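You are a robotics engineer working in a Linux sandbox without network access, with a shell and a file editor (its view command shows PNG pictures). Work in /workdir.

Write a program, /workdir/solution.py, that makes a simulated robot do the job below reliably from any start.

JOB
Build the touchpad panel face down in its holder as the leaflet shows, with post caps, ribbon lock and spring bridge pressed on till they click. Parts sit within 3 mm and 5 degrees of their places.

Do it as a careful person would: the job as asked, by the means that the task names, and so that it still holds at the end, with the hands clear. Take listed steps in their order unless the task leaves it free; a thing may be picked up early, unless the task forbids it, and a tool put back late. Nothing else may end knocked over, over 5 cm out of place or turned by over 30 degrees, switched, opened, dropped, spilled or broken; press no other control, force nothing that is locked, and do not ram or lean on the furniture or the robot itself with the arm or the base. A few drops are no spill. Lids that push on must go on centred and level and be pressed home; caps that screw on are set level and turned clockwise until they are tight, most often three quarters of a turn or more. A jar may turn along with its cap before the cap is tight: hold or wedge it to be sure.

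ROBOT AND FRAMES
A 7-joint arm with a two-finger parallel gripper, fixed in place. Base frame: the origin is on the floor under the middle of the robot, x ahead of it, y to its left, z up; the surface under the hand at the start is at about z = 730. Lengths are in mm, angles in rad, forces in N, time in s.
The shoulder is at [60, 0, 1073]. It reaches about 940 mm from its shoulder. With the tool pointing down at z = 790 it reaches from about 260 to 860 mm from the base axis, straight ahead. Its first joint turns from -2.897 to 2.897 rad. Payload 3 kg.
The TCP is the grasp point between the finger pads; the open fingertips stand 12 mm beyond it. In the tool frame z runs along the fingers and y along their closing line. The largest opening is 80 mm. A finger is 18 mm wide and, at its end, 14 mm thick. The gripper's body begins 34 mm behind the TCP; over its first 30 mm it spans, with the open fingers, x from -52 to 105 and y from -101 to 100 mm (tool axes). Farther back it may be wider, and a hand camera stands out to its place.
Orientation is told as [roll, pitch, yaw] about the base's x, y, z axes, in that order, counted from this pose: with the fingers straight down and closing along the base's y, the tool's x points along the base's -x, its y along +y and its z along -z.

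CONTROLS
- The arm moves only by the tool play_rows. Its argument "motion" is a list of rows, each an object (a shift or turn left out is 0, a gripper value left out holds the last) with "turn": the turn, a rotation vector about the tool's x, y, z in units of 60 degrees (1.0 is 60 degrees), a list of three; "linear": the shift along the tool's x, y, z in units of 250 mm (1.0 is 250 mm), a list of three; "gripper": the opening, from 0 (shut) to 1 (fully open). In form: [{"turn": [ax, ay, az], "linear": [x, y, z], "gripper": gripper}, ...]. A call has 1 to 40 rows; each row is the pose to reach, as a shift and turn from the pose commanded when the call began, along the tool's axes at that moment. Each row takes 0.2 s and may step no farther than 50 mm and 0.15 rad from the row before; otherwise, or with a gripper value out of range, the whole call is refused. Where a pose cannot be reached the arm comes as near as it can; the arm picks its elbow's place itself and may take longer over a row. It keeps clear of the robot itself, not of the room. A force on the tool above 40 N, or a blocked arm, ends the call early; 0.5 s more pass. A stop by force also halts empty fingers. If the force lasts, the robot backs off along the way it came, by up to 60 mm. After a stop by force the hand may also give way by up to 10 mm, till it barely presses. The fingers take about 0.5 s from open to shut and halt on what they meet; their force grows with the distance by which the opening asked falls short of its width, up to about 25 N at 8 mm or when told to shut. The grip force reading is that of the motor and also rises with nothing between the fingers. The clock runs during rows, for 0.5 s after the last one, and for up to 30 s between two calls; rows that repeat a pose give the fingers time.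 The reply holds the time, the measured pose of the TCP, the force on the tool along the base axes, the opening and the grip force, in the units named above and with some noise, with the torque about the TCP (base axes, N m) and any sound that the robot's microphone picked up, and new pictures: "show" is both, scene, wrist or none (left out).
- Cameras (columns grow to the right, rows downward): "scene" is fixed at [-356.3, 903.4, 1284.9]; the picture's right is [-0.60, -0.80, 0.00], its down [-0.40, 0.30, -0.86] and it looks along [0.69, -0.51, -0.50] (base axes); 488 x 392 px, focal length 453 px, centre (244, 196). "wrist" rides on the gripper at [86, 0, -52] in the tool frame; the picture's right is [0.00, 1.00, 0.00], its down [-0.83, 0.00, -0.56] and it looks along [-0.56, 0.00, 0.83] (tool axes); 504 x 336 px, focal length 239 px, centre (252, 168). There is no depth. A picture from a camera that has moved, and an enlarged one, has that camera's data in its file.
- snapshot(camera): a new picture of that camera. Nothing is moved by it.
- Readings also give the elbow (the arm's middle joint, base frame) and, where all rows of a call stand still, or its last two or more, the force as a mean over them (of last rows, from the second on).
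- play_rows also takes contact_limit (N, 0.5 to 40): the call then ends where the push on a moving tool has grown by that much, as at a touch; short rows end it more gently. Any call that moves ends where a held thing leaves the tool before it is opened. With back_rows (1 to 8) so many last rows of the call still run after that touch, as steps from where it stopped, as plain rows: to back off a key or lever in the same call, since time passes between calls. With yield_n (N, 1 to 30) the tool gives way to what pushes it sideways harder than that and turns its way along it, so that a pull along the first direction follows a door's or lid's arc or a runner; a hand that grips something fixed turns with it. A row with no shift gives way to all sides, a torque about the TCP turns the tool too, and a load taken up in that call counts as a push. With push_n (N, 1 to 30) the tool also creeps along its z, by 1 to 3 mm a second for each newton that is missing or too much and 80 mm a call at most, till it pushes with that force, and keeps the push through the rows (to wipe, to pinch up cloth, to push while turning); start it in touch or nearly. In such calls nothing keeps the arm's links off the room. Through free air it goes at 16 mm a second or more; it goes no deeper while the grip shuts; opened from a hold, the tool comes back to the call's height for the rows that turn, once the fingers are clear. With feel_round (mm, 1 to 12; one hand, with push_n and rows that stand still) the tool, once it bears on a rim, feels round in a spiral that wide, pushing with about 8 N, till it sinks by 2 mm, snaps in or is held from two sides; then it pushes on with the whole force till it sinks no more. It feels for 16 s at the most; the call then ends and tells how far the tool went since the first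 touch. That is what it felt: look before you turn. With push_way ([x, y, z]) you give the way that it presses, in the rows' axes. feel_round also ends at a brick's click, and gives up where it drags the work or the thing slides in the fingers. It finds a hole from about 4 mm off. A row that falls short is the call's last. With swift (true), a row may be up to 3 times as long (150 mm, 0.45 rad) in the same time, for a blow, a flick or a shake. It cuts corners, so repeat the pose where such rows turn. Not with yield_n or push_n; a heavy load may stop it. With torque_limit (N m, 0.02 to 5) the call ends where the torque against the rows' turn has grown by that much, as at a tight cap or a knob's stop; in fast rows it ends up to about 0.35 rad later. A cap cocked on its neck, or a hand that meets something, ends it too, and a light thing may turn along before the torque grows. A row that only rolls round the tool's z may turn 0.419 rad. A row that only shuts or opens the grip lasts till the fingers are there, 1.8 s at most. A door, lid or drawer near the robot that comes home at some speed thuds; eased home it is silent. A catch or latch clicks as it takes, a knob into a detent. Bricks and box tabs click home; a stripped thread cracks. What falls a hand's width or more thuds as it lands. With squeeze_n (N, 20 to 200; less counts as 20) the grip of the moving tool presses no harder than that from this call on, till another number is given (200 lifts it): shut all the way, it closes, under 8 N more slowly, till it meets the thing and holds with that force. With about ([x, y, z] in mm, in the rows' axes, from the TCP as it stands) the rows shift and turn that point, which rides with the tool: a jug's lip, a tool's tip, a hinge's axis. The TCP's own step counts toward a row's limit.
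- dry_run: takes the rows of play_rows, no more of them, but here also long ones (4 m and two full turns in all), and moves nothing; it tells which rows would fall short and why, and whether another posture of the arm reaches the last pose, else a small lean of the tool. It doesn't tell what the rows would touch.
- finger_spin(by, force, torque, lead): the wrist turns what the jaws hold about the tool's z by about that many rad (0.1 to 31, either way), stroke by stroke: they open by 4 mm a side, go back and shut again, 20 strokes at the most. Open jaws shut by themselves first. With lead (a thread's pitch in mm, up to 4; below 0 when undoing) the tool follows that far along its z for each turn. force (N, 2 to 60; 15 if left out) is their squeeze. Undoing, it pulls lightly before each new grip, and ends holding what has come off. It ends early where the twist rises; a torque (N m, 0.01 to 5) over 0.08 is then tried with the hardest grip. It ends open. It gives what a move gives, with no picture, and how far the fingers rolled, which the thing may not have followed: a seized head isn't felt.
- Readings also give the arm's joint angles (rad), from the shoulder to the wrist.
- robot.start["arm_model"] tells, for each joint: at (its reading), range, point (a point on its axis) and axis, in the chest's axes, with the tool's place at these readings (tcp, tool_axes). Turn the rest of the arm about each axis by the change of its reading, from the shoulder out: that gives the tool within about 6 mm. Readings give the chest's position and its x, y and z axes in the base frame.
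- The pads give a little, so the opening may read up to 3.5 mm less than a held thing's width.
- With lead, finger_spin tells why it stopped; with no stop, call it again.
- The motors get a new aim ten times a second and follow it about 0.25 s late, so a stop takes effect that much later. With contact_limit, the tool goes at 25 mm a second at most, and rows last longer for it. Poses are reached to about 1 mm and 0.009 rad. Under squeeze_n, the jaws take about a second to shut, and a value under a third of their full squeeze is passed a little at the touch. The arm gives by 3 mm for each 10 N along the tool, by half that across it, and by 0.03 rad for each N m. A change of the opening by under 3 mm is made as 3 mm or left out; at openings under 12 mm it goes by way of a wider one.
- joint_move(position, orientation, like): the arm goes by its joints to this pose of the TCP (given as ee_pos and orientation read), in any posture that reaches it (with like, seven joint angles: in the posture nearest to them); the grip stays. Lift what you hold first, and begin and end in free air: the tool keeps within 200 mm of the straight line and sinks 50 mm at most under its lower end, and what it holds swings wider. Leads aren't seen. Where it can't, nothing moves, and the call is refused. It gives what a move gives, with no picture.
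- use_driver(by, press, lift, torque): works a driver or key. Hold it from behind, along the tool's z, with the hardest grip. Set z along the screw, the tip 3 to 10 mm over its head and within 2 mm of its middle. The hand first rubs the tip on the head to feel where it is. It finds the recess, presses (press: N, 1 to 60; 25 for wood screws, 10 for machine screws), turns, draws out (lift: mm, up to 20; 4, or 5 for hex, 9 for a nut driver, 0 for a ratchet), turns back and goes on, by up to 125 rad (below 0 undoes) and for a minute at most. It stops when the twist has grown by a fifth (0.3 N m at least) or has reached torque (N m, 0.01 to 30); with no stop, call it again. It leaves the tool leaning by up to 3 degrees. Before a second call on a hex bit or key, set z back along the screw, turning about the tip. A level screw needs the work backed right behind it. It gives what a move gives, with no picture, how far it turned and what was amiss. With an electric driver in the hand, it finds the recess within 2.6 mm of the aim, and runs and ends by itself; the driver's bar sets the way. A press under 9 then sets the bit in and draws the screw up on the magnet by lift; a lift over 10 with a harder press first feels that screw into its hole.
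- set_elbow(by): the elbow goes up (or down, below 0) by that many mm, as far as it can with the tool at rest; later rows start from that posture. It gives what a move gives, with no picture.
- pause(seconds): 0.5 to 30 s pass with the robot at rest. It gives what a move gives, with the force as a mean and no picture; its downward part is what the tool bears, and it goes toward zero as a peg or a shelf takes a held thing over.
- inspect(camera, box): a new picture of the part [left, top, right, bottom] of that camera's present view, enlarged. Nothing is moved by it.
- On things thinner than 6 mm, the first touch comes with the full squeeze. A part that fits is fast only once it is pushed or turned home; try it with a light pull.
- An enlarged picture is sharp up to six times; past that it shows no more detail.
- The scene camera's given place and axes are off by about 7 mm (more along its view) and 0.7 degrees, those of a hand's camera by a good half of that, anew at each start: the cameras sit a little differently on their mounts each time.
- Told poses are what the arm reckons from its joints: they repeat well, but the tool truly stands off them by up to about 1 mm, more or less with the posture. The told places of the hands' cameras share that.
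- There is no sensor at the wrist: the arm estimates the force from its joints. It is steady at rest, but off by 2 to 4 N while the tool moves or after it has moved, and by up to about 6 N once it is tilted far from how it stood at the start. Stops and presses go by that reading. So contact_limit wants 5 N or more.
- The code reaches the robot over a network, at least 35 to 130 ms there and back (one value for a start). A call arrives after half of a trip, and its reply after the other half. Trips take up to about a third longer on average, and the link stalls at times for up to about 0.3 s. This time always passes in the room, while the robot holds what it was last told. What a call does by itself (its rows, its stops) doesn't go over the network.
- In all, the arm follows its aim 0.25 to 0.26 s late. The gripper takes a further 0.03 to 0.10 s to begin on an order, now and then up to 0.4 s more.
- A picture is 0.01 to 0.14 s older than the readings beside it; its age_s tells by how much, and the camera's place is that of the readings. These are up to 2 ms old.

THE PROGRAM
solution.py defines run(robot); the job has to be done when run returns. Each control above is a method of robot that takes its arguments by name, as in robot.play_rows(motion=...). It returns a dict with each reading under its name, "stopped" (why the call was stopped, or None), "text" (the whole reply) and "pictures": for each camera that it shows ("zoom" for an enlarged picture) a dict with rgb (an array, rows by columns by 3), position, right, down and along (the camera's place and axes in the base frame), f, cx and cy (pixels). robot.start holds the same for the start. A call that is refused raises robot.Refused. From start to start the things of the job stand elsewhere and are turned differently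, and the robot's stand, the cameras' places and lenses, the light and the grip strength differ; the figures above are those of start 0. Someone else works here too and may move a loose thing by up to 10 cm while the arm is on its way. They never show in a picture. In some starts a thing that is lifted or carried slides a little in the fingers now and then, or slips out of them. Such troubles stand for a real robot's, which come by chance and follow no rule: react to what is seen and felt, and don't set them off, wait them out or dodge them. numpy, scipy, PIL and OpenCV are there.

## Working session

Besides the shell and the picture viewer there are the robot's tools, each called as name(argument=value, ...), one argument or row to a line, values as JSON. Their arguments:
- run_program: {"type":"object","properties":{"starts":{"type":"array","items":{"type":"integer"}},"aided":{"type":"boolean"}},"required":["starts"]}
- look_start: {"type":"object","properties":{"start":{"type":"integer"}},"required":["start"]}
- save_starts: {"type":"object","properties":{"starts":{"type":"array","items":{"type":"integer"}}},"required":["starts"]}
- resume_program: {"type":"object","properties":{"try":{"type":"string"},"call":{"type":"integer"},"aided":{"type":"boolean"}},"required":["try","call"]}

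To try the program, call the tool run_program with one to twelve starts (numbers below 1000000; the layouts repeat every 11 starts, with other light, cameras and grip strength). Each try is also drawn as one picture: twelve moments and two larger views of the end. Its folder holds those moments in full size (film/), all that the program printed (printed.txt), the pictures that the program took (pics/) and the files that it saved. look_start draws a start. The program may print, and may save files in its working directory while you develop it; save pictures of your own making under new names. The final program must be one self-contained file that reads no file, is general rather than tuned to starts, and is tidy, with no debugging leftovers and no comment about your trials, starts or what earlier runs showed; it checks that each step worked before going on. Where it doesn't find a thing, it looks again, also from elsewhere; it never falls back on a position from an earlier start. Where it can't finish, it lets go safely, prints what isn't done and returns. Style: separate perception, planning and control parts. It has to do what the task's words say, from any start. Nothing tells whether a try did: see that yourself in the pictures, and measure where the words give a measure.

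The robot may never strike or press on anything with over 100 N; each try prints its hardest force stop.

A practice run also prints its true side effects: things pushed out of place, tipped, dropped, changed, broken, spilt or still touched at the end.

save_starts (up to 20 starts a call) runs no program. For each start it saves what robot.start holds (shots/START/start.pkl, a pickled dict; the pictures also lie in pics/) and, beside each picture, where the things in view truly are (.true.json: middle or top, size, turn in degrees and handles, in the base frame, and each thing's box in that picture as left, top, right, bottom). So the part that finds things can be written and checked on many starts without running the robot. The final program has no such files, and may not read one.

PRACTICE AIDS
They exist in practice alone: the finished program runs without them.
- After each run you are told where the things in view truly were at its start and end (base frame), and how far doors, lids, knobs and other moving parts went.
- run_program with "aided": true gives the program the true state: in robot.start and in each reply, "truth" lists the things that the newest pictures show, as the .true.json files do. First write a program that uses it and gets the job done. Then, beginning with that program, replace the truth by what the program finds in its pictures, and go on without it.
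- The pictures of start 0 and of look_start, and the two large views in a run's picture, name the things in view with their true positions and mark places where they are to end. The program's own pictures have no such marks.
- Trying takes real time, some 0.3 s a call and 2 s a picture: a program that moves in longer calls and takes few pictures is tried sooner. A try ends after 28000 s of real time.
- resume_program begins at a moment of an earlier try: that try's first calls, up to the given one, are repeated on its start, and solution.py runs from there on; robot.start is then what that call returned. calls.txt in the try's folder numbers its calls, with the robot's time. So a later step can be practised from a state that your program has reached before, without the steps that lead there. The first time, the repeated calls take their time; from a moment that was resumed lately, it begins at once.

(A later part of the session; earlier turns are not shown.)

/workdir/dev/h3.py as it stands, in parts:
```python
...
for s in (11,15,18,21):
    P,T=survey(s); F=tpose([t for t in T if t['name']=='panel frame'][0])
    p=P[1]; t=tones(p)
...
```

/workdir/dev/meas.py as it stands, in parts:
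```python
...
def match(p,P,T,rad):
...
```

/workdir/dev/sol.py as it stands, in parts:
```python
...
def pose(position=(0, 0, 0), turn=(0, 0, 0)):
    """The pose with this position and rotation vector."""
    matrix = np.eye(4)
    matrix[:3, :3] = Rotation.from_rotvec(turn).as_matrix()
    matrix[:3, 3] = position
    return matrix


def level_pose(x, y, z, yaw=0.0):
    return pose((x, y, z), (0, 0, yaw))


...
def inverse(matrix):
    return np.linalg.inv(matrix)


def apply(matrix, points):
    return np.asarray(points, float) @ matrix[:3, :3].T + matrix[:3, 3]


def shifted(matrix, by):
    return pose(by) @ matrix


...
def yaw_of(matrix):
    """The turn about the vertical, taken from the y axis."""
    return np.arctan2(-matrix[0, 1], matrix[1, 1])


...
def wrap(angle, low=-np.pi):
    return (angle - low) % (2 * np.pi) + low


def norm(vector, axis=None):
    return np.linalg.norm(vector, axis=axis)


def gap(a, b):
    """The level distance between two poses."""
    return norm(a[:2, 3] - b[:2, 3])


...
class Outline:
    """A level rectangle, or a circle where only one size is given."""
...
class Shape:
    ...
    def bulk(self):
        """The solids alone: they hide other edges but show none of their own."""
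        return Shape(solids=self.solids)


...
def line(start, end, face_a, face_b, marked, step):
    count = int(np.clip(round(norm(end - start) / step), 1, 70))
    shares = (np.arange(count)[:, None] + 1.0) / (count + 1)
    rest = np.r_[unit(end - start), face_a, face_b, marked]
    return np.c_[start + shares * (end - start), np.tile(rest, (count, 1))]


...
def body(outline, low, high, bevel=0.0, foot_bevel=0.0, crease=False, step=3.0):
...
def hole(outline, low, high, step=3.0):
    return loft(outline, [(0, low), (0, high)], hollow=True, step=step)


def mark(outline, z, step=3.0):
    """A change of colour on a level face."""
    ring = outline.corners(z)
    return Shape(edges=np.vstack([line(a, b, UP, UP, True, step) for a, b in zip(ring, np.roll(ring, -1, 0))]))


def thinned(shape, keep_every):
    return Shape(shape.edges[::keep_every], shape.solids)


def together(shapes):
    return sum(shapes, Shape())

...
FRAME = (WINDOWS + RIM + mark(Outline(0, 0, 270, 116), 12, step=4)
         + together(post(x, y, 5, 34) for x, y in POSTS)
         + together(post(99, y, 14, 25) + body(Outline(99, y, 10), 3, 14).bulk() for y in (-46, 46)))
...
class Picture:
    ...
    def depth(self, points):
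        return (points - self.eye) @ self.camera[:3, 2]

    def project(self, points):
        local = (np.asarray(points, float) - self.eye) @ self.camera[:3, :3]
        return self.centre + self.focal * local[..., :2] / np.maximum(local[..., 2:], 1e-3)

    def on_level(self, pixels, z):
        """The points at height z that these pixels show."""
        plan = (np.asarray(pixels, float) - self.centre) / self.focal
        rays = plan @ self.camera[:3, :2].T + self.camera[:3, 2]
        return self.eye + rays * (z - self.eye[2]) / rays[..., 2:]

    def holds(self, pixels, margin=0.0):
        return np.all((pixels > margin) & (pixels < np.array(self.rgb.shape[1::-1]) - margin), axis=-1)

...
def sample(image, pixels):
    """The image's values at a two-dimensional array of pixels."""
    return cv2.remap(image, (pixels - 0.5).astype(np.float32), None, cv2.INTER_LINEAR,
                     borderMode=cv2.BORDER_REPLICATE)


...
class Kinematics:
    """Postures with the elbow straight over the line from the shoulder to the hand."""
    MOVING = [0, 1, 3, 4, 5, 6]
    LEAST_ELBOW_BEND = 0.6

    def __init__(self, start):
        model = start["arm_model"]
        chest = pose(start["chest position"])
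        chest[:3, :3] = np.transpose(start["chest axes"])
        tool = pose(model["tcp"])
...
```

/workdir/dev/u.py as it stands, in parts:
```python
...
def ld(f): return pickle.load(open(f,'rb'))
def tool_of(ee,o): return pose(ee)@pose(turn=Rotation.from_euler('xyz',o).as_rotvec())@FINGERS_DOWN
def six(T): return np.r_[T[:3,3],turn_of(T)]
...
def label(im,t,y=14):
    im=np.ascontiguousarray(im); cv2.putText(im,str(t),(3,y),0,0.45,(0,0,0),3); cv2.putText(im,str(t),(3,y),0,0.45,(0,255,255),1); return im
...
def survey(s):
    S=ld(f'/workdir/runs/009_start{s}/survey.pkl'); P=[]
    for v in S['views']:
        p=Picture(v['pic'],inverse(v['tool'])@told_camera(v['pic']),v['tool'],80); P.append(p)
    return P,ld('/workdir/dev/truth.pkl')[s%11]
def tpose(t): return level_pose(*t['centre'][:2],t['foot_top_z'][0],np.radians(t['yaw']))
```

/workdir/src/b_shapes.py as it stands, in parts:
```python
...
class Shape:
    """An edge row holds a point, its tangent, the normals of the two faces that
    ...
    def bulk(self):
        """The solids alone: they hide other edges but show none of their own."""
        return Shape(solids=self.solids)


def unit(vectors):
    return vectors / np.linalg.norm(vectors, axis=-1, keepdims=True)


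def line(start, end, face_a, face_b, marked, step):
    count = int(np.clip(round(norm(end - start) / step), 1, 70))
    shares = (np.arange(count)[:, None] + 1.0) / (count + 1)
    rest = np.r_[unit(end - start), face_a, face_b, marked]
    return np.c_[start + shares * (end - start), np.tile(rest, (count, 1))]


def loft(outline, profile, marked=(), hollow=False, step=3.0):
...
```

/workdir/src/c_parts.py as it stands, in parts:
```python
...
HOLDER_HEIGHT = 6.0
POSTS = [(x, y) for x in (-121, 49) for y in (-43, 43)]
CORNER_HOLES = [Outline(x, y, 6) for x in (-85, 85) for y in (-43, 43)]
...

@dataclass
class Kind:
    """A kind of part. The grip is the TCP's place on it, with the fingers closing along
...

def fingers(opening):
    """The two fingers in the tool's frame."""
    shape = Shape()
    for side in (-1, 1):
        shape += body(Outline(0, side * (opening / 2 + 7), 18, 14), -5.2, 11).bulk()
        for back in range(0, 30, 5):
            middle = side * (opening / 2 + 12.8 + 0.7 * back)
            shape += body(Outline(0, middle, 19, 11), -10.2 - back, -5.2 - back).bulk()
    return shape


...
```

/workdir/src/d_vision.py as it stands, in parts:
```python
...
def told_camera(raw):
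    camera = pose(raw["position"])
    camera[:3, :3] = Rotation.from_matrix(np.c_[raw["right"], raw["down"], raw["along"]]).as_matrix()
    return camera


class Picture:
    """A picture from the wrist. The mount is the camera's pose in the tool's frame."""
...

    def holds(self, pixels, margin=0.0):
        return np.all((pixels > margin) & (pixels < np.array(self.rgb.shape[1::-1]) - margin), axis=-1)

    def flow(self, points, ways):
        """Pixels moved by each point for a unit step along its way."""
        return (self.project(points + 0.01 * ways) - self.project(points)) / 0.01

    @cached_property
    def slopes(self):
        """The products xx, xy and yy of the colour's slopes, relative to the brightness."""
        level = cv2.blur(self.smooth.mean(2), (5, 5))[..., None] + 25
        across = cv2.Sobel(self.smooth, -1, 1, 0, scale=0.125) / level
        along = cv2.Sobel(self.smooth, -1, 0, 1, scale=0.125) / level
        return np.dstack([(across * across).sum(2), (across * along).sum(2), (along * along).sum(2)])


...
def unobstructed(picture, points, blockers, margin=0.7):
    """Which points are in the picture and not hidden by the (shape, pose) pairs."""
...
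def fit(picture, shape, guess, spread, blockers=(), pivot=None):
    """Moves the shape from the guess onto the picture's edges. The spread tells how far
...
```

View /workdir/view/t.png

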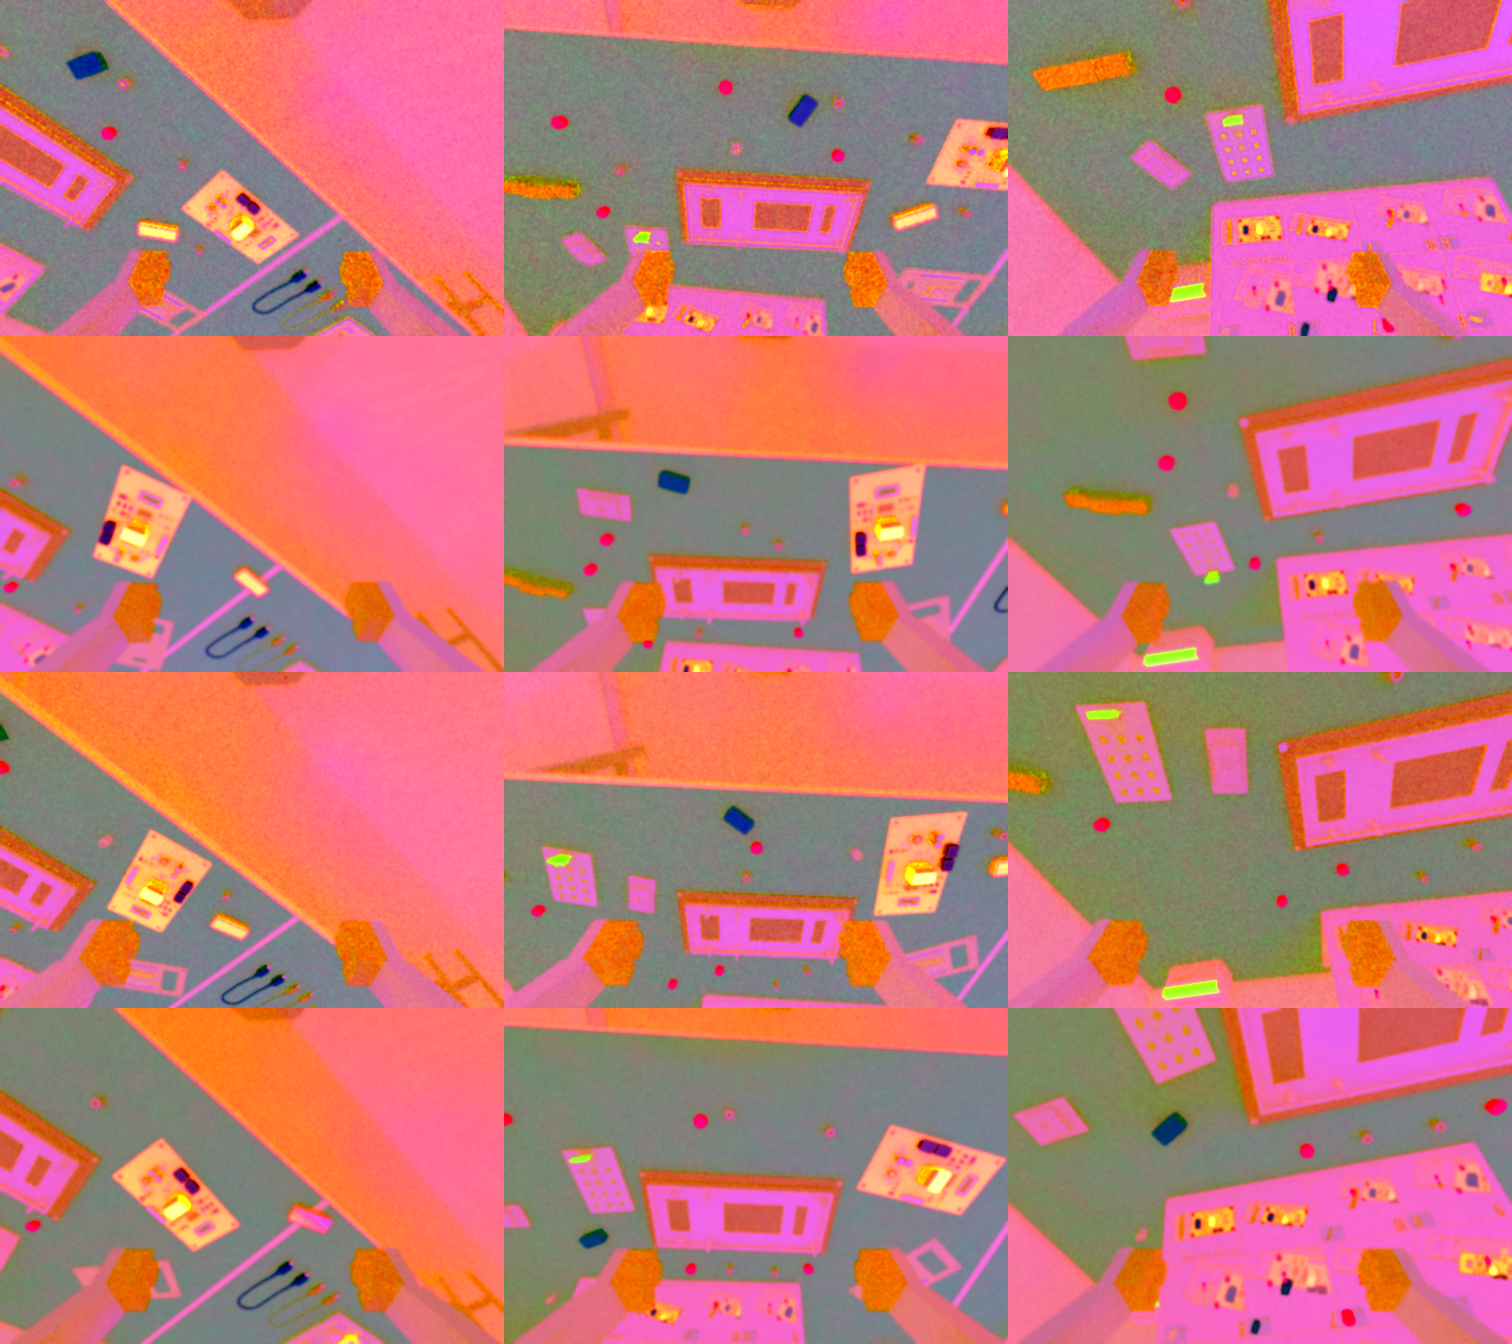

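```bash
cd /workdir && python3 - <<'E'
import re
s=open('src/c_parts.py').read()
a=s.index('@dataclass\nclass Kind'); b=s.index('def fingers(opening)')
new='''HOLDER = body(Outline(0, 0, 302, 150), -HOLDER_HEIGHT, 4).bulk()

# Colours, as ranges of warmth, greenness and lightness against the table top.
BARE = ((-0.12, 0.10), (-0.07, 0.07), (-0.8, 0.35))
WHITE = ((0.15, 0.55), (-0.12, 0.06), (0.12, 9))
METAL = ((0.15, 0.55), (-0.12, 0.06), (-0.4, 9))
GREY = ((0.08, 0.55), (-0.12, 0.05), (-0.9, 0.40))
BLACK = ((0.10, 0.65), (-0.15, 0.12), (-9, -0.40))
AMBER = ((0.30, 9), (-0.10, 0.5), (-0.6, 9))
OCHRE = ((0.50, 1.3), (0.00, 0.25), (-0.6, 9))
RED = ((0.45, 9), (-9, -0.16), (-1.2, 0.5))
BLUE = ((-9, -0.18), (-0.3, 0.03), (-1.0, 0.5))
GREEN = ((-0.4, 0.6), (0.10, 9), (-9, 0.2))


@dataclass(eq=False)
class Kind:
    """A kind of part.

    turns: in how many ways it fits its seat, 0 for a round one.
    grips: the TCP's place on it, the turn of the closing line from its x axis and its width there.
    entry: the height over its seat at which it first meets its guides.
    tell: a patch (outline, height, colour) that only one of its two ends has.
    """
    name: str
    shape: Shape
    colour: tuple
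    turns: int
    grips: list
    entry: float
    clicks: bool = False
    tell: tuple = None

    @property
    def height(self):
        return self.shape.solids[:, 5].max()

    @property
    def size(self):
        return 2 * np.abs(self.shape.solids[:, :6].reshape(-1, 3)[:, :2]).max(0)


TOUCHPAD = Kind(
    "touchpad",
    body(Outline(0, 0, 106, 70), 3, 5) + body(Outline(0, 0, 96, 60), 0, 3).bulk()
    + body(Outline(46, 0, 4, 22), 5, 17).bulk() + thinned(body(Outline(46, 0, 7, 26), 17, 31, bevel=1.0), 2)
    + together(thinned(mark(Outline(x, y, 9), 5), 5) for x in (-40, -20, 0, 20) for y in (-20, 0, 20)),
    WHITE, turns=1, grips=[((46, 0, 28), 0, 7)], entry=3, tell=(Outline(46, 0, 4, 20), 25, GREEN))
LENS = Kind(
    "display lens",
    body(Outline(0, 0, 26, 66), 3, 14, bevel=0.5, foot_bevel=0.5, step=2) + body(Outline(0, 0, 20, 60), 0, 3).bulk(),
    AMBER, turns=2, grips=[((0, 0, 18.5), 0, 26)], entry=3)
PLATE = Kind(
    "backing plate",
    body(Outline(0, 0, 186, 104), 0, 2) + hole(Outline(-60, 0, 30, 70), 0, 2) + hole(Outline(62, 0, 12, 30), 0, 2)
    + body(Outline(0, 0, 47, 27), 2, 13).bulk() + together(thinned(hole(h, 0, 2), 3) for h in CORNER_HOLES),
    METAL, turns=1, grips=[((0, 0, 16), np.pi / 2, 27)], entry=27, tell=(Outline(-60, 0, 22, 56), 1, BARE))
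SPACER = Kind(
    "grey spacer",
    body(Outline(0, 0, 12), 0, 16, bevel=0.5, foot_bevel=0.5, crease=True) + mark(Outline(0, 0, 7), 16),
    GREY, turns=0, grips=[((0, 0, 19), 0, 12)], entry=25)
BOARD = Kind(
    "circuit board",
    body(Outline(0, 0, 186, 104), 0, 1.6) + body(Outline(62, 0, 15, 32), 1.6, 5.5, crease=True)
    + body(Outline(0, 0, 32, 30), 1.6, 23) + body(Outline(0, 0, 18, 31), 1.6, 24.4).bulk()
    + together(thinned(hole(h, 0, 1.6), 3) for h in CORNER_HOLES),
    OCHRE, turns=1, grips=[((0, 0, 21), 0, 32)], entry=9, tell=(Outline(62, 0, 12, 29), 5.5, WHITE))
CAP = Kind(
    "post cap",
    body(Outline(0, 0, 14), 0, 12, bevel=1.5, foot_bevel=0.5, crease=True),
    RED, turns=0, grips=[((0, 0, 14.5), 0, 14)], entry=6.4, clicks=True)
LOCK = Kind(
    "ribbon lock",
    body(Outline(0, 0, 19.8, 37.6), 0, 14, bevel=0.6, step=1.5),
    BLUE, turns=2, grips=[((0, 0, 17), 0, 20)], entry=4, clicks=True)
BUTTON = Kind(
    "door button",
    body(Outline(0, 0, 41.8, 71.8), 3, 5, step=2) + body(Outline(0, 0, 35, 65), 0, 3).bulk()
    + body(Outline(0, 0, 27.8, 41.8), 5, 14) + thinned(body(Outline(0, 0, 8), 14, 25, bevel=1.0), 2),
    WHITE, turns=2, grips=[((0, 0, 18.5), 0, 28)], entry=3)
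SPRING = Kind(
    "button spring",
    body(Outline(0, 0, 12.6), 0, 16, crease=True) + mark(Outline(0, 0, 10.2), 16),
    GREY, turns=0, grips=[((0, 0, 16), 0, 13)], entry=10)
BRIDGE = Kind(
    "spring bridge",
    body(Outline(0, 0, 22, 104), 16, 20, bevel=0.5) + body(Outline(0, 0, 22, 40), 20, 26, bevel=0.5)
    + together(body(Outline(0, y, 22, 12), 0, 16) for y in (-46, 46)),
    BLACK, turns=2, grips=[((0, 0, 25), 0, 22)], entry=9, clicks=True)

# The leaflet's steps: each part with its seat in the frame's axes.
STEPS = ([(TOUCHPAD, (-20, 0, 0.7)), (LENS, (-96, 0, 0)), (PLATE, (-36, 0, 7))]
         + [(SPACER, (x, y, 9)) for x, y in POSTS]
         + [(BOARD, (-36, 0, 25))]
         + [(CAP, (x, y, 27.6)) for x, y in POSTS]
         + [(LOCK, (26, 0, 27)), (BUTTON, (99, 0, 0)), (SPRING, (99, 0, 15)), (BRIDGE, (99, 0, 16))])


'''
open('src/c_parts.py','w').write(s[:a].rstrip('\n')+'\n'+new+s[b:])
E
cat > dev/h4.py <<'E'
from u import *
# leaflet + walls geometry in frame coords
TR=ld('dev/truth.pkl')
for l in range(11):
    T=TR[l]; F=tpose([t for t in T if t['name']=='panel frame'][0]); B=inverse(F)
    t=[t for t in T if t['name']=='leaflet'][0]
    print(l,'leaf',apply(B,t['centre']),t['yaw']-np.degrees(yaw_of(F)),'shoulder',apply(B,[60,0,0])[:2], sorted(set(t['name'] for t in T)-set(k.name for k,_ in STEPS)))
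P,T=survey(11); F=tpose([t for t in T if t['name']=='panel frame'][0])
def ortho(p,z):
    xs=np.arange(-800,700,1.5); ys=np.arange(560,-400,-1.5); X,Y=np.meshgrid(xs,ys); G=apply(F,np.dstack([X,Y,0*X+z]))
    u=p.project(G); ok=p.holds(u)&(p.depth(G)>10); return sample(p.rgb,u)*ok[...,None]
im=np.maximum(ortho(P[3],-6)*1,0); b=ortho(P[6],-6); im=np.where(im.sum(2,keepdims=True)>0,im,b); b=ortho(P[1],-6); im=np.where(im.sum(2,keepdims=True)>0,im,b)
im=im[:,:,::-1].copy()
for x in range(-800,700,100): cv2.line(im,(int((x+800)/1.5),0),(int((x+800)/1.5),640),(0,255,255),1); label(im[:, int((x+800)/1.5):],x)
for y in range(-400,560,100): cv2.line(im,(0,int((560-y)/1.5)),(1000,int((560-y)/1.5)),(0,255,255),1); cv2.putText(im,str(y),(3,int((560-y)/1.5)),0,.45,(255,255,255))
cv2.imwrite('view/o.png',im)
E
python3 dev/h4.py
```

```text
0 leaf [ 82.024 299.813 127.   ] -3.999999999999993 shoulder [  52.326 -561.443] ['blue plug', 'leaflet', 'panel frame']
1 leaf [ 11.314 292.742 127.   ] 1.000000000000007 shoulder [ -48.083 -561.443] ['blue lead', 'blue plug', 'leaflet', 'panel frame']Traceback (most recent call last):
  File "/workdir/dev/h4.py", line 6, in <module>
    t=[t for t in T if t['name']=='leaflet'][0]
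      ~~~~~~~~~~~~~~~~~~~~~~~~~~~~~~~~~~~~~~^^^
IndexError: list index out of range
```

View /workdir/view/o.png

```text
The path /workdir/view/o.png does not exist. Please provide a valid path.
```

```bash
cd /workdir && sed -i "s/    t=\[t for t in T if t\['name'\]=='leaflet'\]\[0\]/    t=([t for t in T if t['name']=='leaflet']+[dict(centre=[0,0,0],yaw=0)])[0]/" dev/h4.py && python3 dev/h4.py; cat dev/leaf.py
```

```text
0 leaf [ 82.024 299.813 127.   ] -3.999999999999993 shoulder [  52.326 -561.443] ['blue plug', 'leaflet', 'panel frame']
1 leaf [ 11.314 292.742 127.   ] 1.000000000000007 shoulder [ -48.083 -561.443] ['blue lead', 'blue plug', 'leaflet', 'panel frame']
2 leaf [ 160. -604. -736.] 89.99999999999999 shoulder [ 160. -544.] ['blue plug', 'panel frame']
3 leaf [ 19.799 281.428 127.   ] -2.999999999999993 shoulder [  52.326 -561.443] ['black plug', 'blue lead', 'blue plug', 'leaflet', 'panel frame']
4 leaf [-55.861 266.579 127.   ] -2.999999999999993 shoulder [   2.828 -661.852] ['blue plug', 'leaflet', 'panel frame']
5 leaf [   9.899 -704.278 -736.   ] 45.00000000000001 shoulder [  52.326 -661.852] ['blue plug', 'panel frame']
6 leaf [ 77.075 267.993 127.   ] 5.000000000000007 shoulder [   2.121 -511.238] ['blue plug', 'leaflet', 'panel frame']
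7 leaf [-82.731 321.734 127.   ] -1.999999999999993 shoulder [  52.326 -661.852] ['black plug', 'blue plug', 'leaflet', 'panel frame']
8 leaf [ 110. -654. -736.] 89.99999999999999 shoulder [ 110. -594.] ['blue plug', 'panel frame']
9 leaf [  0.    292.742 127.   ] 2.000000000000007 shoulder [  52.326 -561.443] ['black plug', 'blue lead', 'blue plug', 'lead carton', 'leaflet', 'panel frame']
10 leaf [ -39.598 -603.869 -736.   ] 45.00000000000001 shoulder [   2.828 -561.443] ['blue plug', 'panel frame']
import pickle,glob,cv2,numpy as np
d='runs/004_start8/'
base=pickle.load(open(d+'l1.pkl','rb'))['pic']
S=5.25
W,H=int(504*S),int(336*S)
M=cv2.resize(base['rgb'],(W,H),interpolation=cv2.INTER_CUBIC)
for f in glob.glob(d+'z_*.pkl'):
    p=pickle.load(open(f,'rb'))['pic']
    k=p['f']/base['f']
    A=np.array([[S/k,0,S*(base['cx']-p['cx']/k)],[0,S/k,S*(base['cy']-p['cy']/k)]])
    w=cv2.warpAffine(p['rgb'],A,(W,H)); m=cv2.warpAffine(np.ones(p['rgb'].shape[:2],np.uint8)*255,A,(W,H))
    M[m==255]=w[m==255]
M=M[::-1,::-1]
cv2.imwrite('view/leaf.png',M[:,:,::-1])
```

View /workdir/view/o.png

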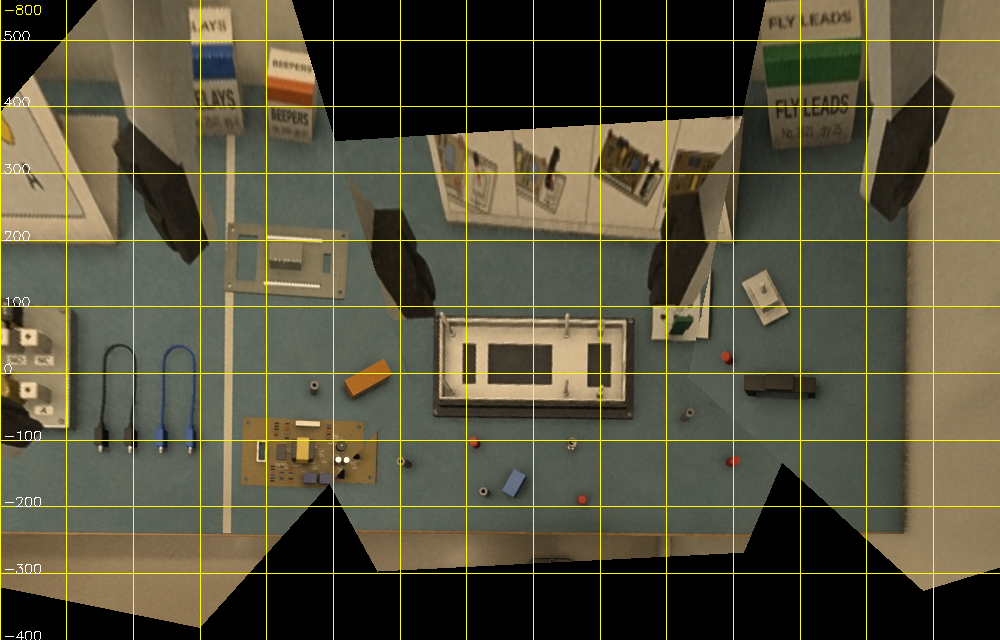

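```bash
cd /workdir && python3 - <<'E'
s=open('src/d_vision.py').read()
s=s.replace('''    @cached_property
    def slopes(self):''','''    @cached_property
    def tones(self):
        """Warmth, greenness and lightness. Differences in them do not depend on the light."""
        red, green, blue = np.moveaxis(np.log(self.smooth + 10), 2, 0)
        return np.dstack([red - blue, green - (red + blue) / 2, (red + green + blue) / 3])

    @cached_property
    def slopes(self):''')
open('src/d_vision.py','w').write(s)
s=open('src/c_parts.py').read()
s=s.replace('''
# Colours, as ranges''','''
# The leaflet's sheet, in axes at the middle of its foot, and the room that it takes with its stand.
LEAFLET_WIDTH, LEAFLET_LENGTH, LEAFLET_LEAN = 420.0, 297.0, np.radians(30)
SHEET_PLACE = pose((0, 0, 4), (np.pi / 2 - LEAFLET_LEAN, 0, 0))
SHEET = body(Outline(0, LEAFLET_LENGTH / 2, LEAFLET_WIDTH, LEAFLET_LENGTH), -3, 0, step=6)
STAND = together(body(Outline(0, (y + 190) / 2, 350, 190 - y), 0, 1.6 * y).bulk() for y in range(10, 150, 20))

# Colours, as ranges''')
open('src/c_parts.py','w').write(s)
E
cat > src/e_finder.py <<'E'


# ---------------------------------------------------------------------------
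# Perception: finding things on the table
# ---------------------------------------------------------------------------

COLOUR_SOFTNESS = np.array([0.12, 0.06, 0.2], np.float32)


def in_range(tones, colour):
    low, high = np.array(colour, np.float32).T
    return np.clip(np.minimum(tones - low, high - tones) / COLOUR_SOFTNESS + 0.5, 0, 1).min(-1)


def table_tone(picture, frame):
    """The table's colour, from a band round the holder."""
    band = np.vstack([mark(Outline(0, 0, 330 + k, 180 + k), -HOLDER_HEIGHT, 10).edges[:, :3] for k in (0, 30, 60)])
    band = apply(frame, band)
    band = band[unobstructed(picture, band, [picture.hand])]
    return np.median(sample(picture.tones, picture.project(band)[None])[0], axis=0)


def relative_tones(picture, table):
    """The picture's tones less those that the table has in it."""
    tones = picture.tones - table
    bare = in_range(tones, BARE) > 0.5
    return tones - np.median(tones[bare], axis=0) if bare.mean() > 0.1 else tones


def silhouette(picture, things):
    """The pixels that the (shape, pose) pairs cover."""
    mask = np.zeros(picture.rgb.shape[:2], np.uint8)
    for shape, place in things:
        for points in shape.frames:
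            points = apply(place, points)
            points = points[picture.depth(points) > 10]
            if len(points) > 2:
                corners = np.round(8 * (picture.project(points) - 0.5)).astype(np.int32)
                cv2.fillConvexPoly(mask, cv2.convexHull(corners), 1, shift=3)
    return mask


def grown(mask, pixels):
    return (cv2.distanceTransform(1 - mask, cv2.DIST_L2, 3) <= pixels).astype(np.uint8)


class Plan:
    """A picture redrawn as seen from straight above, over a square round a place."""

    def __init__(self, picture, place, reach, step, covered):
        self.place, self.step = place, step
        self.ticks = np.arange(-reach, reach + step / 2, step)
        x, y = np.meshgrid(self.ticks, self.ticks)
        points = apply(place, np.dstack([x, y, np.zeros_like(x)]))
        self.pixels = np.clip(picture.project(points), -9, 9999)
        self.seen = (picture.holds(self.pixels, 1) * (1 - sample(covered, self.pixels))).astype(np.float32)

    def draw(self, image):
        return sample(image, self.pixels) * self.seen

    def stencil(self, yaw, inner, outer=(), middle=(0, 0)):
        """The cells that lie in an outline of the inner size but not in one of the outer size."""
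        half = int(np.ceil((norm(inner) / 2 + norm(middle)) / self.step))
        x, y = np.meshgrid(*[np.arange(-half, half + 1) * self.step] * 2)
        along = x * np.cos(yaw) + y * np.sin(yaw) - middle[0]
        across = y * np.cos(yaw) - x * np.sin(yaw) - middle[1]

        def cover(size):
            depth = (size[0] / 2 - np.hypot(along, across) if len(size) == 1 else
                     np.minimum(size[0] / 2 - np.abs(along), size[1] / 2 - np.abs(across)))
            return np.clip(depth / self.step + 0.5, 0, 1)

        return (cover(inner) - (cover(outer) if len(outer) else 0)).astype(np.float32)

    def mean(self, drawing, stencil, unseen):
        """The drawing's mean under the stencil, at each cell. Hidden cells count as unseen."""
        return unseen + cv2.filter2D(drawing - unseen * self.seen, -1, stencil / stencil.sum(),
                                     borderType=cv2.BORDER_CONSTANT)

    def peaks(self, scores, yaws, least, apart, most):
        """The best poses, given a map of scores for each yaw."""
        best, turns = np.max(scores, axis=0), np.argmax(scores, axis=0)
        found = []
        while len(found) < most and best.max() > least:
            row, column = np.unravel_index(best.argmax(), best.shape)
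            found.append((best.max(), self.place @ level_pose(*self.ticks[[column, row]], 0, yaws[turns[row, column]])))
            cv2.circle(best, (int(column), int(row)), int(apart / self.step), -1, -1)
        return found


def spot_frame(picture, table_z, near, reach):
    """A score and a rough pose of the frame: it is light, with dark windows and a dark border."""
    plan = Plan(picture, level_pose(*near, table_z + HOLDER_HEIGHT + 5), reach, 5, silhouette(picture, [picture.hand]))
    light = plan.draw(picture.tones[..., 2])
    yaws, scores = np.arange(0, 2 * np.pi, np.pi / 24), []
    for yaw in yaws:
        floor = np.minimum(*(plan.mean(light, plan.stencil(yaw, (250, 18), middle=(0, y)), 0) for y in (-46, 46)))
        floor = np.minimum(floor, plan.mean(light, plan.stencil(yaw, (36, 60), middle=(54, 0)), 0))
        dark = [plan.mean(light, plan.stencil(yaw, size, middle=middle), 9) for size, middle in (
            ((70, 36), (-20, 0)), ((18, 40), (99, 0)), ((280, 8), (0, -69)), ((280, 8), (0, 69)))]
        scores.append(floor - (np.max(dark, axis=0) + np.mean(dark, axis=0)) / 2)
    found = plan.peaks(scores, yaws, 0.25, 100, 1)
    return (found[0][0], shifted(found[0][1], (0, 0, -5))) if found else (0, None)


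def find_leaflet(picture, tones, bench):
    """The pose of the leaflet's foot: a long light edge behind the frame, with the table before it."""
    plan = Plan(picture, bench @ pose((0, 230, 4)), 480, 4, silhouette(picture, [picture.hand]))
    bare = plan.draw(in_range(tones, BARE))
    yaws, scores = np.radians(np.arange(-30, 31, 2)), []
    for yaw in yaws:
        sheet = plan.mean(bare, plan.stencil(yaw, (LEAFLET_WIDTH, 60), middle=(0, 30)), 0.5)
        front = plan.mean(bare, plan.stencil(yaw, (LEAFLET_WIDTH, 20), middle=(0, -10)), 0.5)
        sides = sum(plan.mean(bare, plan.stencil(yaw, (40, 30), middle=(side * (LEAFLET_WIDTH / 2 + 25), 15)), 0.5)
                    for side in (-1, 1))
        scores.append((front - sheet + 0.15 * (sides - 1)) * (np.abs(plan.ticks) < 150)[:, None])
    for _, place in plan.peaks(scores, yaws, 0.45, 100, 1):
        place = shifted(place, (0, 0, -4))
        seen = fit(picture, SHEET, place @ SHEET_PLACE, (6, 3, 0.5, 0.01, 0.002, 0.015), [picture.hand], place)
        return seen.pose @ inverse(SHEET_PLACE)
    return None


@dataclass(eq=False)
class Item:
    """A part where it was seen. Merit tells, from 0 to 1, how well it matched."""
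    kind: Kind
    pose: np.ndarray
    merit: float = 0.0
    scale: float = 0.0

    @property
    def solid(self):
        return self.kind.shape, self.pose


def patch_share(picture, tones, place, tell):
    """How much of a patch on a part has the patch's colour."""
    outline, z, colour = tell
    points = apply(place, mark(outline, z, 2).edges[:, :3])
    pixels = picture.project(points)[None]
    return np.where(unobstructed(picture, points, [picture.hand]), in_range(sample(tones, pixels)[0], colour), 0.3).mean()


def appraise(picture, tones, kind, guess, blockers, covered, spread):
    """Fits a part near the guess and tells how well edges, colour and surroundings match."""
    ends = [guess, guess @ level_pose(0, 0, 0, np.pi)]
    if kind.tell:
        shares = [patch_share(picture, tones, end, kind.tell) for end in ends]
        guess = ends[np.argmax(shares)]
    seen = fit(picture, kind.shape, guess, spread, blockers)
    scale = picture.focal / picture.depth(seen.pose[:3, 3])
    mask = silhouette(picture, [(kind.shape, seen.pose)])
    inside = (mask > 0) & (covered == 0)
    ring = (grown(mask, 2 + 6 * scale) > grown(mask, 1 + scale)) & (covered == 0)
    if not inside.any() or not ring.any():
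        return Item(kind, guess)
    middle = apply(seen.pose, np.vstack(kind.shape.frames))
    shown = unobstructed(picture, middle[::len(middle) // 100 + 1], blockers).mean()
    colour = in_range(tones[inside], kind.colour).mean()
    around = (in_range(tones[ring], BARE).mean() + 1 - in_range(tones[ring], kind.colour).mean()) / 2
    item = Item(kind, level_pose(*seen.pose[:2, 3], guess[2, 3], yaw_of(seen.pose)), seen.support * colour * around, scale)
    item.dbg = (seen.support, colour, around, shown, (max(shares)-min(shares)) if kind.tell else 0)
    return item


def find_parts(picture, tones, kind, place, reach, blockers, most):
    """The parts of a kind that stand on the table within reach of the place, best first."""
    covered = grown(silhouette(picture, blockers), 2)
    size = kind.size if kind.turns else kind.size[:1]
    step = float(np.clip(min(size) / 8, 2, 5))
    level = 3 if min(size) > 40 else kind.height / 2
    plan = Plan(picture, shifted(place, (0, 0, level)), reach, step, covered)
    key, bare = plan.draw(in_range(tones, kind.colour)), plan.draw(in_range(tones, BARE))
    around = (bare + plan.seen - key) / 2
    yaws = np.linspace(0, np.pi, 18, endpoint=False) if kind.turns else np.zeros(1)
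    slack = 0.6 * kind.height if min(size) < 40 else 4
    scores = [plan.mean(key, plan.stencil(yaw, size), 0.3)
              + plan.mean(around, plan.stencil(yaw, size + slack + 16, size + slack), 0.6) - 1 for yaw in yaws]
    spread = np.array([step + 1, step + 1, 0.3, 0.002, 0.002, 0.06 if kind.turns else 1e-4])
    items = [appraise(picture, tones, kind, shifted(guess, (0, 0, -level)), blockers, covered, spread)
             for _, guess in plan.peaks(scores, yaws, 0.3, max(size) / 2 + 8, most)]
    return sorted(items, key=lambda item: -item.merit)
E
python3 - <<'E'
s=open('/workdir/src/b_shapes.py').read()
s=s.replace('''        return Shape(solids=self.solids)

''','''        return Shape(solids=self.solids)

    @cached_property
    def frames(self):
        """For each solid, points along the rims of its bottom and its top."""
        frames = []
        for low, high, is_round in zip(self.solids[:, :3], self.solids[:, 3:6], self.solids[:, 6]):
            size = (high - low)[:1 if is_round else 2]
            rims = [Outline(*(low + high)[:2] / 2, *size).corners(z) for z in (low[2], high[2])]
            shares = np.linspace(0, 1, 1 if is_round else int(max(size) / 20) + 1, endpoint=False)
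            frames.append(np.vstack([rim + share * (np.roll(rim, -1, 0) - rim) for rim in rims for share in shares]))
        return frames

''',1)
open('/workdir/src/b_shapes.py','w').write(s)
E
cat > dev/h5.py <<'E'
from u import *
TR=ld('dev/truth.pkl')
for s in range(11):
    st=ld(f'shots/{s}/start.pkl'); T=TR[s]; F=tpose([t for t in T if t['name']=='panel frame'][0])
    tool=tool_of(st['ee_pos'],st['orientation']); out=[]
    for c in ('scene','wrist'):
        raw=st['pictures'][c]; p=Picture(raw,inverse(tool)@told_camera(raw),tool,80); t=time.time()
        sc,f=spot_frame(p,730,(450,250),600)
        out.append(f'{c} {sc:.2f} '+('-' if f is None else str(six(inverse(F)@f)[[0,1,5]].round(2))))
    P,_=survey(s+11)
    sc,f=spot_frame(P[1],730,F[:2,3]+20,260); out.append(f'mid {sc:.2f} '+('-' if f is None else str(six(inverse(F)@f)[[0,1,5]].round(2))))
    tab=table_tone(P[1],F); bench=shifted(F,(0,0,-6))
    for k in (1,4,5):
        lf=find_leaflet(P[k],relative_tones(P[k],tab),bench); out.append('-' if lf is None else str(six(inverse(bench)@lf)[[0,1,5]].round(2)))
    t=[t for t in T if t['name']=='leaflet']
    if t: out.append('T'+str(six(inverse(bench)@tpose(t[0])@pose((0,-96.5,0)))[[0,1,5]].round(2)))
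    print(s,*out)
E
time python3 dev/h5.py
```

```text
0 scene 0.89 [-0.71  7.78 -0.  ] wrist 0.37 [87.68  4.24  3.14] mid 0.61 [ 0.    7.07 -0.  ] [ 80.15 204.94  -0.09] [ 75.96 213.25  -0.09] [ 12.64 212.07  -0.09] T[ 75.29 203.55  -0.07]
1 scene 0.52 [43.84 18.38  0.13] wrist 0.47 [96.87  0.71  3.14] mid 0.60 [ 0.  0. -0.] [ 10.87 197.99   0.02] [ 12.98 193.72   0.02] [-56.18 195.05   0.02] T[ 13.   196.26   0.02]
2 scene 0.65 [10.  1. -0.] wrist 0.68 [ 0.  1. -0.] mid 0.56 [15.  5. -0.] [  4.43 194.17   0.  ] [  1.12 190.28  -0.  ] [-19.8  192.27  -0.  ]
3 scene 0.52 [-18.38 -16.97  -0.  ] wrist 0.43 [91.22  0.71  3.14] mid 0.63 [ 7.07  0.   -0.  ] [ 16.79 184.77  -0.04] [ 16.04 185.03  -0.05] [-35.61 187.76  -0.04] T[ 14.75 185.06  -0.05]
4 scene 0.48 [-32.53 -11.31  -0.  ] wrist 0.00 - mid 0.52 [ 3.54  3.54 -0.  ] [-58.75 170.45  -0.05] [-27.85 170.21  -0.06] [-76.12 173.71  -0.06] T[-60.91 170.21  -0.05]
5 scene 0.56 [-11.31   2.83  -0.  ] wrist 0.77 [-0.71  6.36 -0.  ] mid 0.56 [ 3.54  3.54 -0.  ] [ 26.85 152.39  -0.04] [ 28.83 150.46  -0.04] [ 27.31 152.03  -0.04]
6 scene 0.48 [ 2.12 12.02 -0.  ] wrist 0.27 [118.79   8.49  -3.01] mid 0.73 [ 7.07  0.   -0.  ] [ 92.49 172.39   0.09] [ 92.91 171.08   0.09] [ 35.74 168.51   0.09] T[ 85.49 171.86   0.09]
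7 scene 0.80 [-4.24  2.83 -0.  ] wrist 0.44 [ 6.36 13.44 -0.  ] mid 0.53 [ 7.07  7.07 -0.  ] [-83.34 232.58  -0.05] [-85.95 229.69  -0.05] [-79.69 230.45  -0.05] T[-86.1  225.29  -0.03]
8 scene 0.41 [ 0.  1. -0.] wrist 0.60 [ 5.  1. -0.] mid 0.56 [ 5.  5. -0.] [-45.53 162.74   0.06] [-34.73 166.21   0.06] [-65.13 164.44   0.06]
9 scene 0.58 [-7.78 -6.36 -0.  ] wrist 0.59 [-0.71  7.78 -0.  ] mid 0.67 [ 7.07  0.   -0.  ] [  1.73 194.41   0.03] [  1.23 194.83   0.03] [  2.32 194.67   0.03] T[  3.37 196.3    0.03]
10 scene 0.66 [-14.85  -6.36  -0.  ] wrist 0.78 [ 6.36  0.71 -0.  ] mid 0.62 [ 0.  0. -0.] [ 89.18 157.95   0.02] [ 88.65 156.65   0.02] [ 93.04 157.06   0.02]
real	0m49.714s
user	0m49.326s
sys	0m0.282s
```

```bash
cd /workdir && cat > dev/h6.py <<'E'
from u import *
TR=ld('dev/truth.pkl'); rows=[]
for s in map(int,sys.argv[1:]):
    P,T=survey(s+11); F=tpose([t for t in T if t['name']=='panel frame'][0]); bench=shifted(F,(0,0,-6))
    tab=table_tone(P[1],F); tn=[relative_tones(p,tab) for p in P]
    lf=find_leaflet(P[1],tn[1],bench)
    known=[(HOLDER,F),(FRAME,F),(SHEET,lf@SHEET_PLACE),(STAND,lf)]
    t0=time.time()
    for kind in (BOARD,PLATE,TOUCHPAD,BRIDGE,BUTTON,LENS,LOCK,CAP,SPACER):
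        tr=[t for t in T if t['name']==kind.name or (kind is SPACER and t['name']==SPRING.name)]
        for k,(p,t) in enumerate(zip(P,tn)):
            c=p.on_level(p.centre,730)
            for it in find_parts(p,t,kind,level_pose(*c,yaw_of(p.tool)),400,known+[p.hand],len(tr)+2):
                d=[gap(it.pose,tpose(t)) for t in tr]; j=int(np.argmin(d)); dy=wrap(yaw_of(it.pose)-np.radians(tr[j]['yaw']))
                if kind.turns==2: dy=wrap(2*dy)/2
                if kind.turns==0: dy=0
                rows.append((s,kind.name,k,j,d[j],dy,it.merit,it.scale,getattr(it,'dbg',(0,)*5),apply(inverse(bench),it.pose[:3,3])[:2],tr[j]['name']))
        known+=[(kind.shape,tpose(t)) for t in tr]
    print(s,time.time()-t0)
pickle.dump(rows,open('/tmp/rows%s.pkl'%sys.argv[1],'wb'))
E
python3 dev/h6.py 0 1 2 3 4 5 & (sleep 1; python3 dev/h6.py 6 7 8 9 10); wait
cat > dev/h7.py <<'E'
from u import *
rows=ld('/tmp/rows0.pkl')+ld('/tmp/rows6.pkl')
for kind in (BOARD,PLATE,TOUCHPAD,BRIDGE,BUTTON,LENS,LOCK,CAP,SPACER):
    R=[r for r in rows if r[1]==kind.name]; n={'post cap':4,'grey spacer':5}.get(kind.name,1)
    best=[]
    for s in range(11):
        for j in range(n):
            c=[r for r in R if r[0]==s and r[3]==j and r[4]<12]
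            best.append(max(c,key=lambda r:r[6]) if c else (s,0,0,j,99,0,0,0,(0,)*5,0))
    best.sort(key=lambda r:r[6])
    print(kind.name,'true merits',np.array([r[6] for r in best]).round(2)[:12],'maxerr',max(r[4] for r in best).__round__(1),max(abs(r[5]) for r in best).__round__(2))
    for r in best[:2]: print('    T',r[0],r[2],np.round(r[4:8],2),np.round(r[8],2),np.round(r[9]))
    Fa=sorted([r for r in R if r[4]>=12 or abs(r[5])>.3],key=lambda r:-r[6])
    for r in Fa[:3]: print('    F',r[0],r[2],np.round(r[4:8],2),np.round(r[8],2),np.round(r[9]))
E
python3 dev/h7.py
```

```text
6 11.789437294006348
7 11.8880455493927
8 11.637734651565552
9 12.176450967788696
10 11.732489109039307
0 12.31754446029663
1 11.553268671035767
2 11.451465129852295
3 11.967941999435425
4 11.55892825126648
5 11.079783201217651
circuit board true merits [0.4  0.54 0.55 0.56 0.57 0.6  0.62 0.62 0.62 0.64 0.64] maxerr 7.9 3.14
    T 0 0 [ 7.94 -0.04  0.4   0.59] [0.64 0.66 0.94 1.   0.16] [-341. -120.]
    T 4 0 [3.51 0.   0.54 0.62] [0.82 0.73 0.9  0.95 0.92] [-228. -148.]
    F 10 5 [4.37 3.14 0.64 1.02] [0.86 0.75 0.99 0.44 0.08] [-279.  -94.]
    F 9 6 [ 3.64 -3.14  0.6   0.99] [0.85 0.71 1.   0.66 0.15] [-269.  -93.]
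    F 9 5 [ 3.58 -3.14  0.57  1.  ] [0.78 0.73 1.   0.56 0.02] [-272.  -94.]
backing plate true merits [0.43 0.68 0.69 0.75 0.76 0.8  0.81 0.82 0.83 0.85 0.85] maxerr 10.2 0.02
    T 0 6 [10.22 -0.02  0.43  0.63] [0.53 0.85 0.97 0.96 0.82] [-373.  171.]
    T 4 5 [ 4.16 -0.01  0.68  0.58] [0.9  0.86 0.88 0.83 0.75] [-390.  107.]
    F 0 5 [13.02 -0.01  0.51  0.6 ] [0.62 0.86 0.96 0.92 0.49] [-364.  182.]
    F 1 0 [426.94  -2.23   0.41   0.44] [0.66 0.85 0.74 0.79 0.1 ] [-787.  -38.]
    F 0 6 [407.07  -1.52   0.4    0.51] [0.71 0.77 0.73 0.92 0.  ] [-736.    7.]
touchpad true merits [0.53 0.74 0.76 0.78 0.8  0.81 0.82 0.82 0.85 0.88 0.91] maxerr 9.2 0.01
    T 0 4 [ 9.24 -0.01  0.53  0.75] [0.65 0.82 0.99 1.   0.92] [217. 106.]
    T 7 1 [7.27 0.   0.74 0.61] [0.98 0.76 0.99 1.   0.98] [326. -92.]
    F 5 3 [5.84 3.14 0.69 0.81] [0.85 0.85 0.95 0.47 0.3 ] [266.  13.]
    F 0 2 [12.67 -0.    0.62  0.56] [0.89 0.71 0.99 0.77 0.92] [228.  98.]
    F 8 6 [974.55   0.33   0.31   0.48] [0.6  0.78 0.65 1.   0.  ] [-724.  -33.]
spring bridge true merits [0.43 0.5  0.6  0.61 0.64 0.67 0.7  0.73 0.79 0.81 0.84] maxerr 7.0 0.03
    T 0 2 [ 5.63 -0.02  0.43  0.58] [0.61 0.73 0.96 1.   0.  ] [367. -32.]
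    T 4 4 [2.12 0.03 0.5  0.72] [0.69 0.73 1.   1.   0.  ] [352.  -5.]
    F 0 4 [12.88 -0.02  0.46  0.91] [0.54 0.86 1.   1.   0.  ] [358. -21.]
    F 6 1 [750.15   1.17   0.43   0.49] [0.73 0.65 0.9  0.56 0.  ] [-225.  228.]
    F 0 2 [202.7   -1.55   0.43   0.66] [0.64 0.72 0.92 0.96 0.  ] [159. -19.]
door button true merits [0.73 0.77 0.78 0.78 0.79 0.81 0.82 0.86 0.86 0.88 0.88] maxerr 9.5 0.02
    T 7 4 [ 4.5  -0.    0.73  0.85] [0.79 0.97 0.96 1.   0.  ] [215. -68.]
    T 0 4 [ 9.53 -0.02  0.77  0.71] [0.82 0.94 0.99 1.   0.  ] [333. 113.]
    F 0 3 [14.73 -0.03  0.65  0.75] [0.75 0.87 0.99 1.   0.  ] [348. 111.]
    F 6 5 [464.76   0.21   0.36   0.61] [0.45 0.97 0.83 0.84 0.  ] [-111.  310.]
    F 3 0 [1150.34   -0.07    0.34    0.44] [0.69 0.75 0.66 0.74 0.  ] [-722.  -78.]
display lens true merits [0.36 0.54 0.54 0.57 0.58 0.59 0.7  0.78 0.82 0.83 0.98] maxerr 9.2 0.04
    T 0 0 [ 4.33 -0.02  0.36  0.58] [0.5  0.72 0.99 1.   0.  ] [-243.  -14.]
    T 4 0 [1.8  0.01 0.54 0.55] [0.68 0.9  0.88 1.   0.  ] [-433. -193.]
    F 10 5 [613.56   1.26   0.67   0.58] [0.91 0.81 0.9  0.5  0.  ] [-108.  298.]
    F 0 5 [68.72 -0.56  0.48  0.96] [0.59 0.95 0.86 0.88 0.  ] [-276.  -72.]
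    F 3 1 [589.55   0.87   0.47   0.88] [0.8  0.98 0.61 0.66 0.  ] [ 244. -262.]
ribbon lock true merits [0.   0.83 0.84 0.88 0.88 0.89 0.93 0.95 0.95 0.97 0.98] maxerr 99 0.01
    T 0 0 [99  0  0  0] [0 0 0 0 0] 0
    T 7 2 [4.79 0.   0.83 0.79] [0.95 0.89 0.99 1.   0.  ] [  45. -211.]
    F 0 1 [12.56 -0.01  0.64  0.76] [0.76 0.85 1.   1.   0.  ] [ -26. -166.]
    F 0 0 [13.96 -0.06  0.59  0.82] [0.64 0.93 1.   1.   0.  ] [ -41. -177.]
    F 6 3 [15.36  0.01  0.41  0.65] [0.59 0.77 0.89 1.   0.  ] [337. 221.]
post cap true merits [0.5  0.55 0.58 0.58 0.62 0.63 0.63 0.64 0.64 0.65 0.65 0.66] maxerr 10.9 0
    T 0 1 [10.93  0.    0.5   0.79] [0.59 0.86 0.99 1.   0.  ] [  71. -191.]
    T 4 5 [1.31 0.   0.55 0.65] [0.82 0.67 0.99 1.   0.  ] [-125.  111.]
    F 0 2 [16.56  0.    0.71  0.86] [0.93 0.77 1.   1.   0.  ] [  89. -192.]
    F 0 0 [12.87  0.    0.66  0.72] [0.88 0.76 0.99 1.   0.  ] [-101. -116.]
    F 0 3 [16.24  0.    0.65  0.92] [0.85 0.76 1.   1.   0.  ] [293.  19.]
grey spacer true merits [0.   0.46 0.48 0.48 0.5  0.53 0.53 0.53 0.58 0.58 0.58 0.59] maxerr 99 0
    T 0 0 [99  0  0  0] [0 0 0 0 0] 0
    T 4 0 [2.29 0.   0.46 0.52] [0.66 0.72 0.96 0.88 0.  ] [-238.   78.]
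    F 0 0 [16.51  0.    0.71  0.84] [0.86 0.88 0.95 0.25 0.  ] [  43. -121.]
    F 0 0 [13.21  0.    0.71  0.79] [0.83 0.86 1.   1.   0.  ] [ -84. -189.]
    F 0 1 [12.44  0.    0.71  0.77] [0.88 0.81 1.   1.   0.  ] [ -70. -179.]
```

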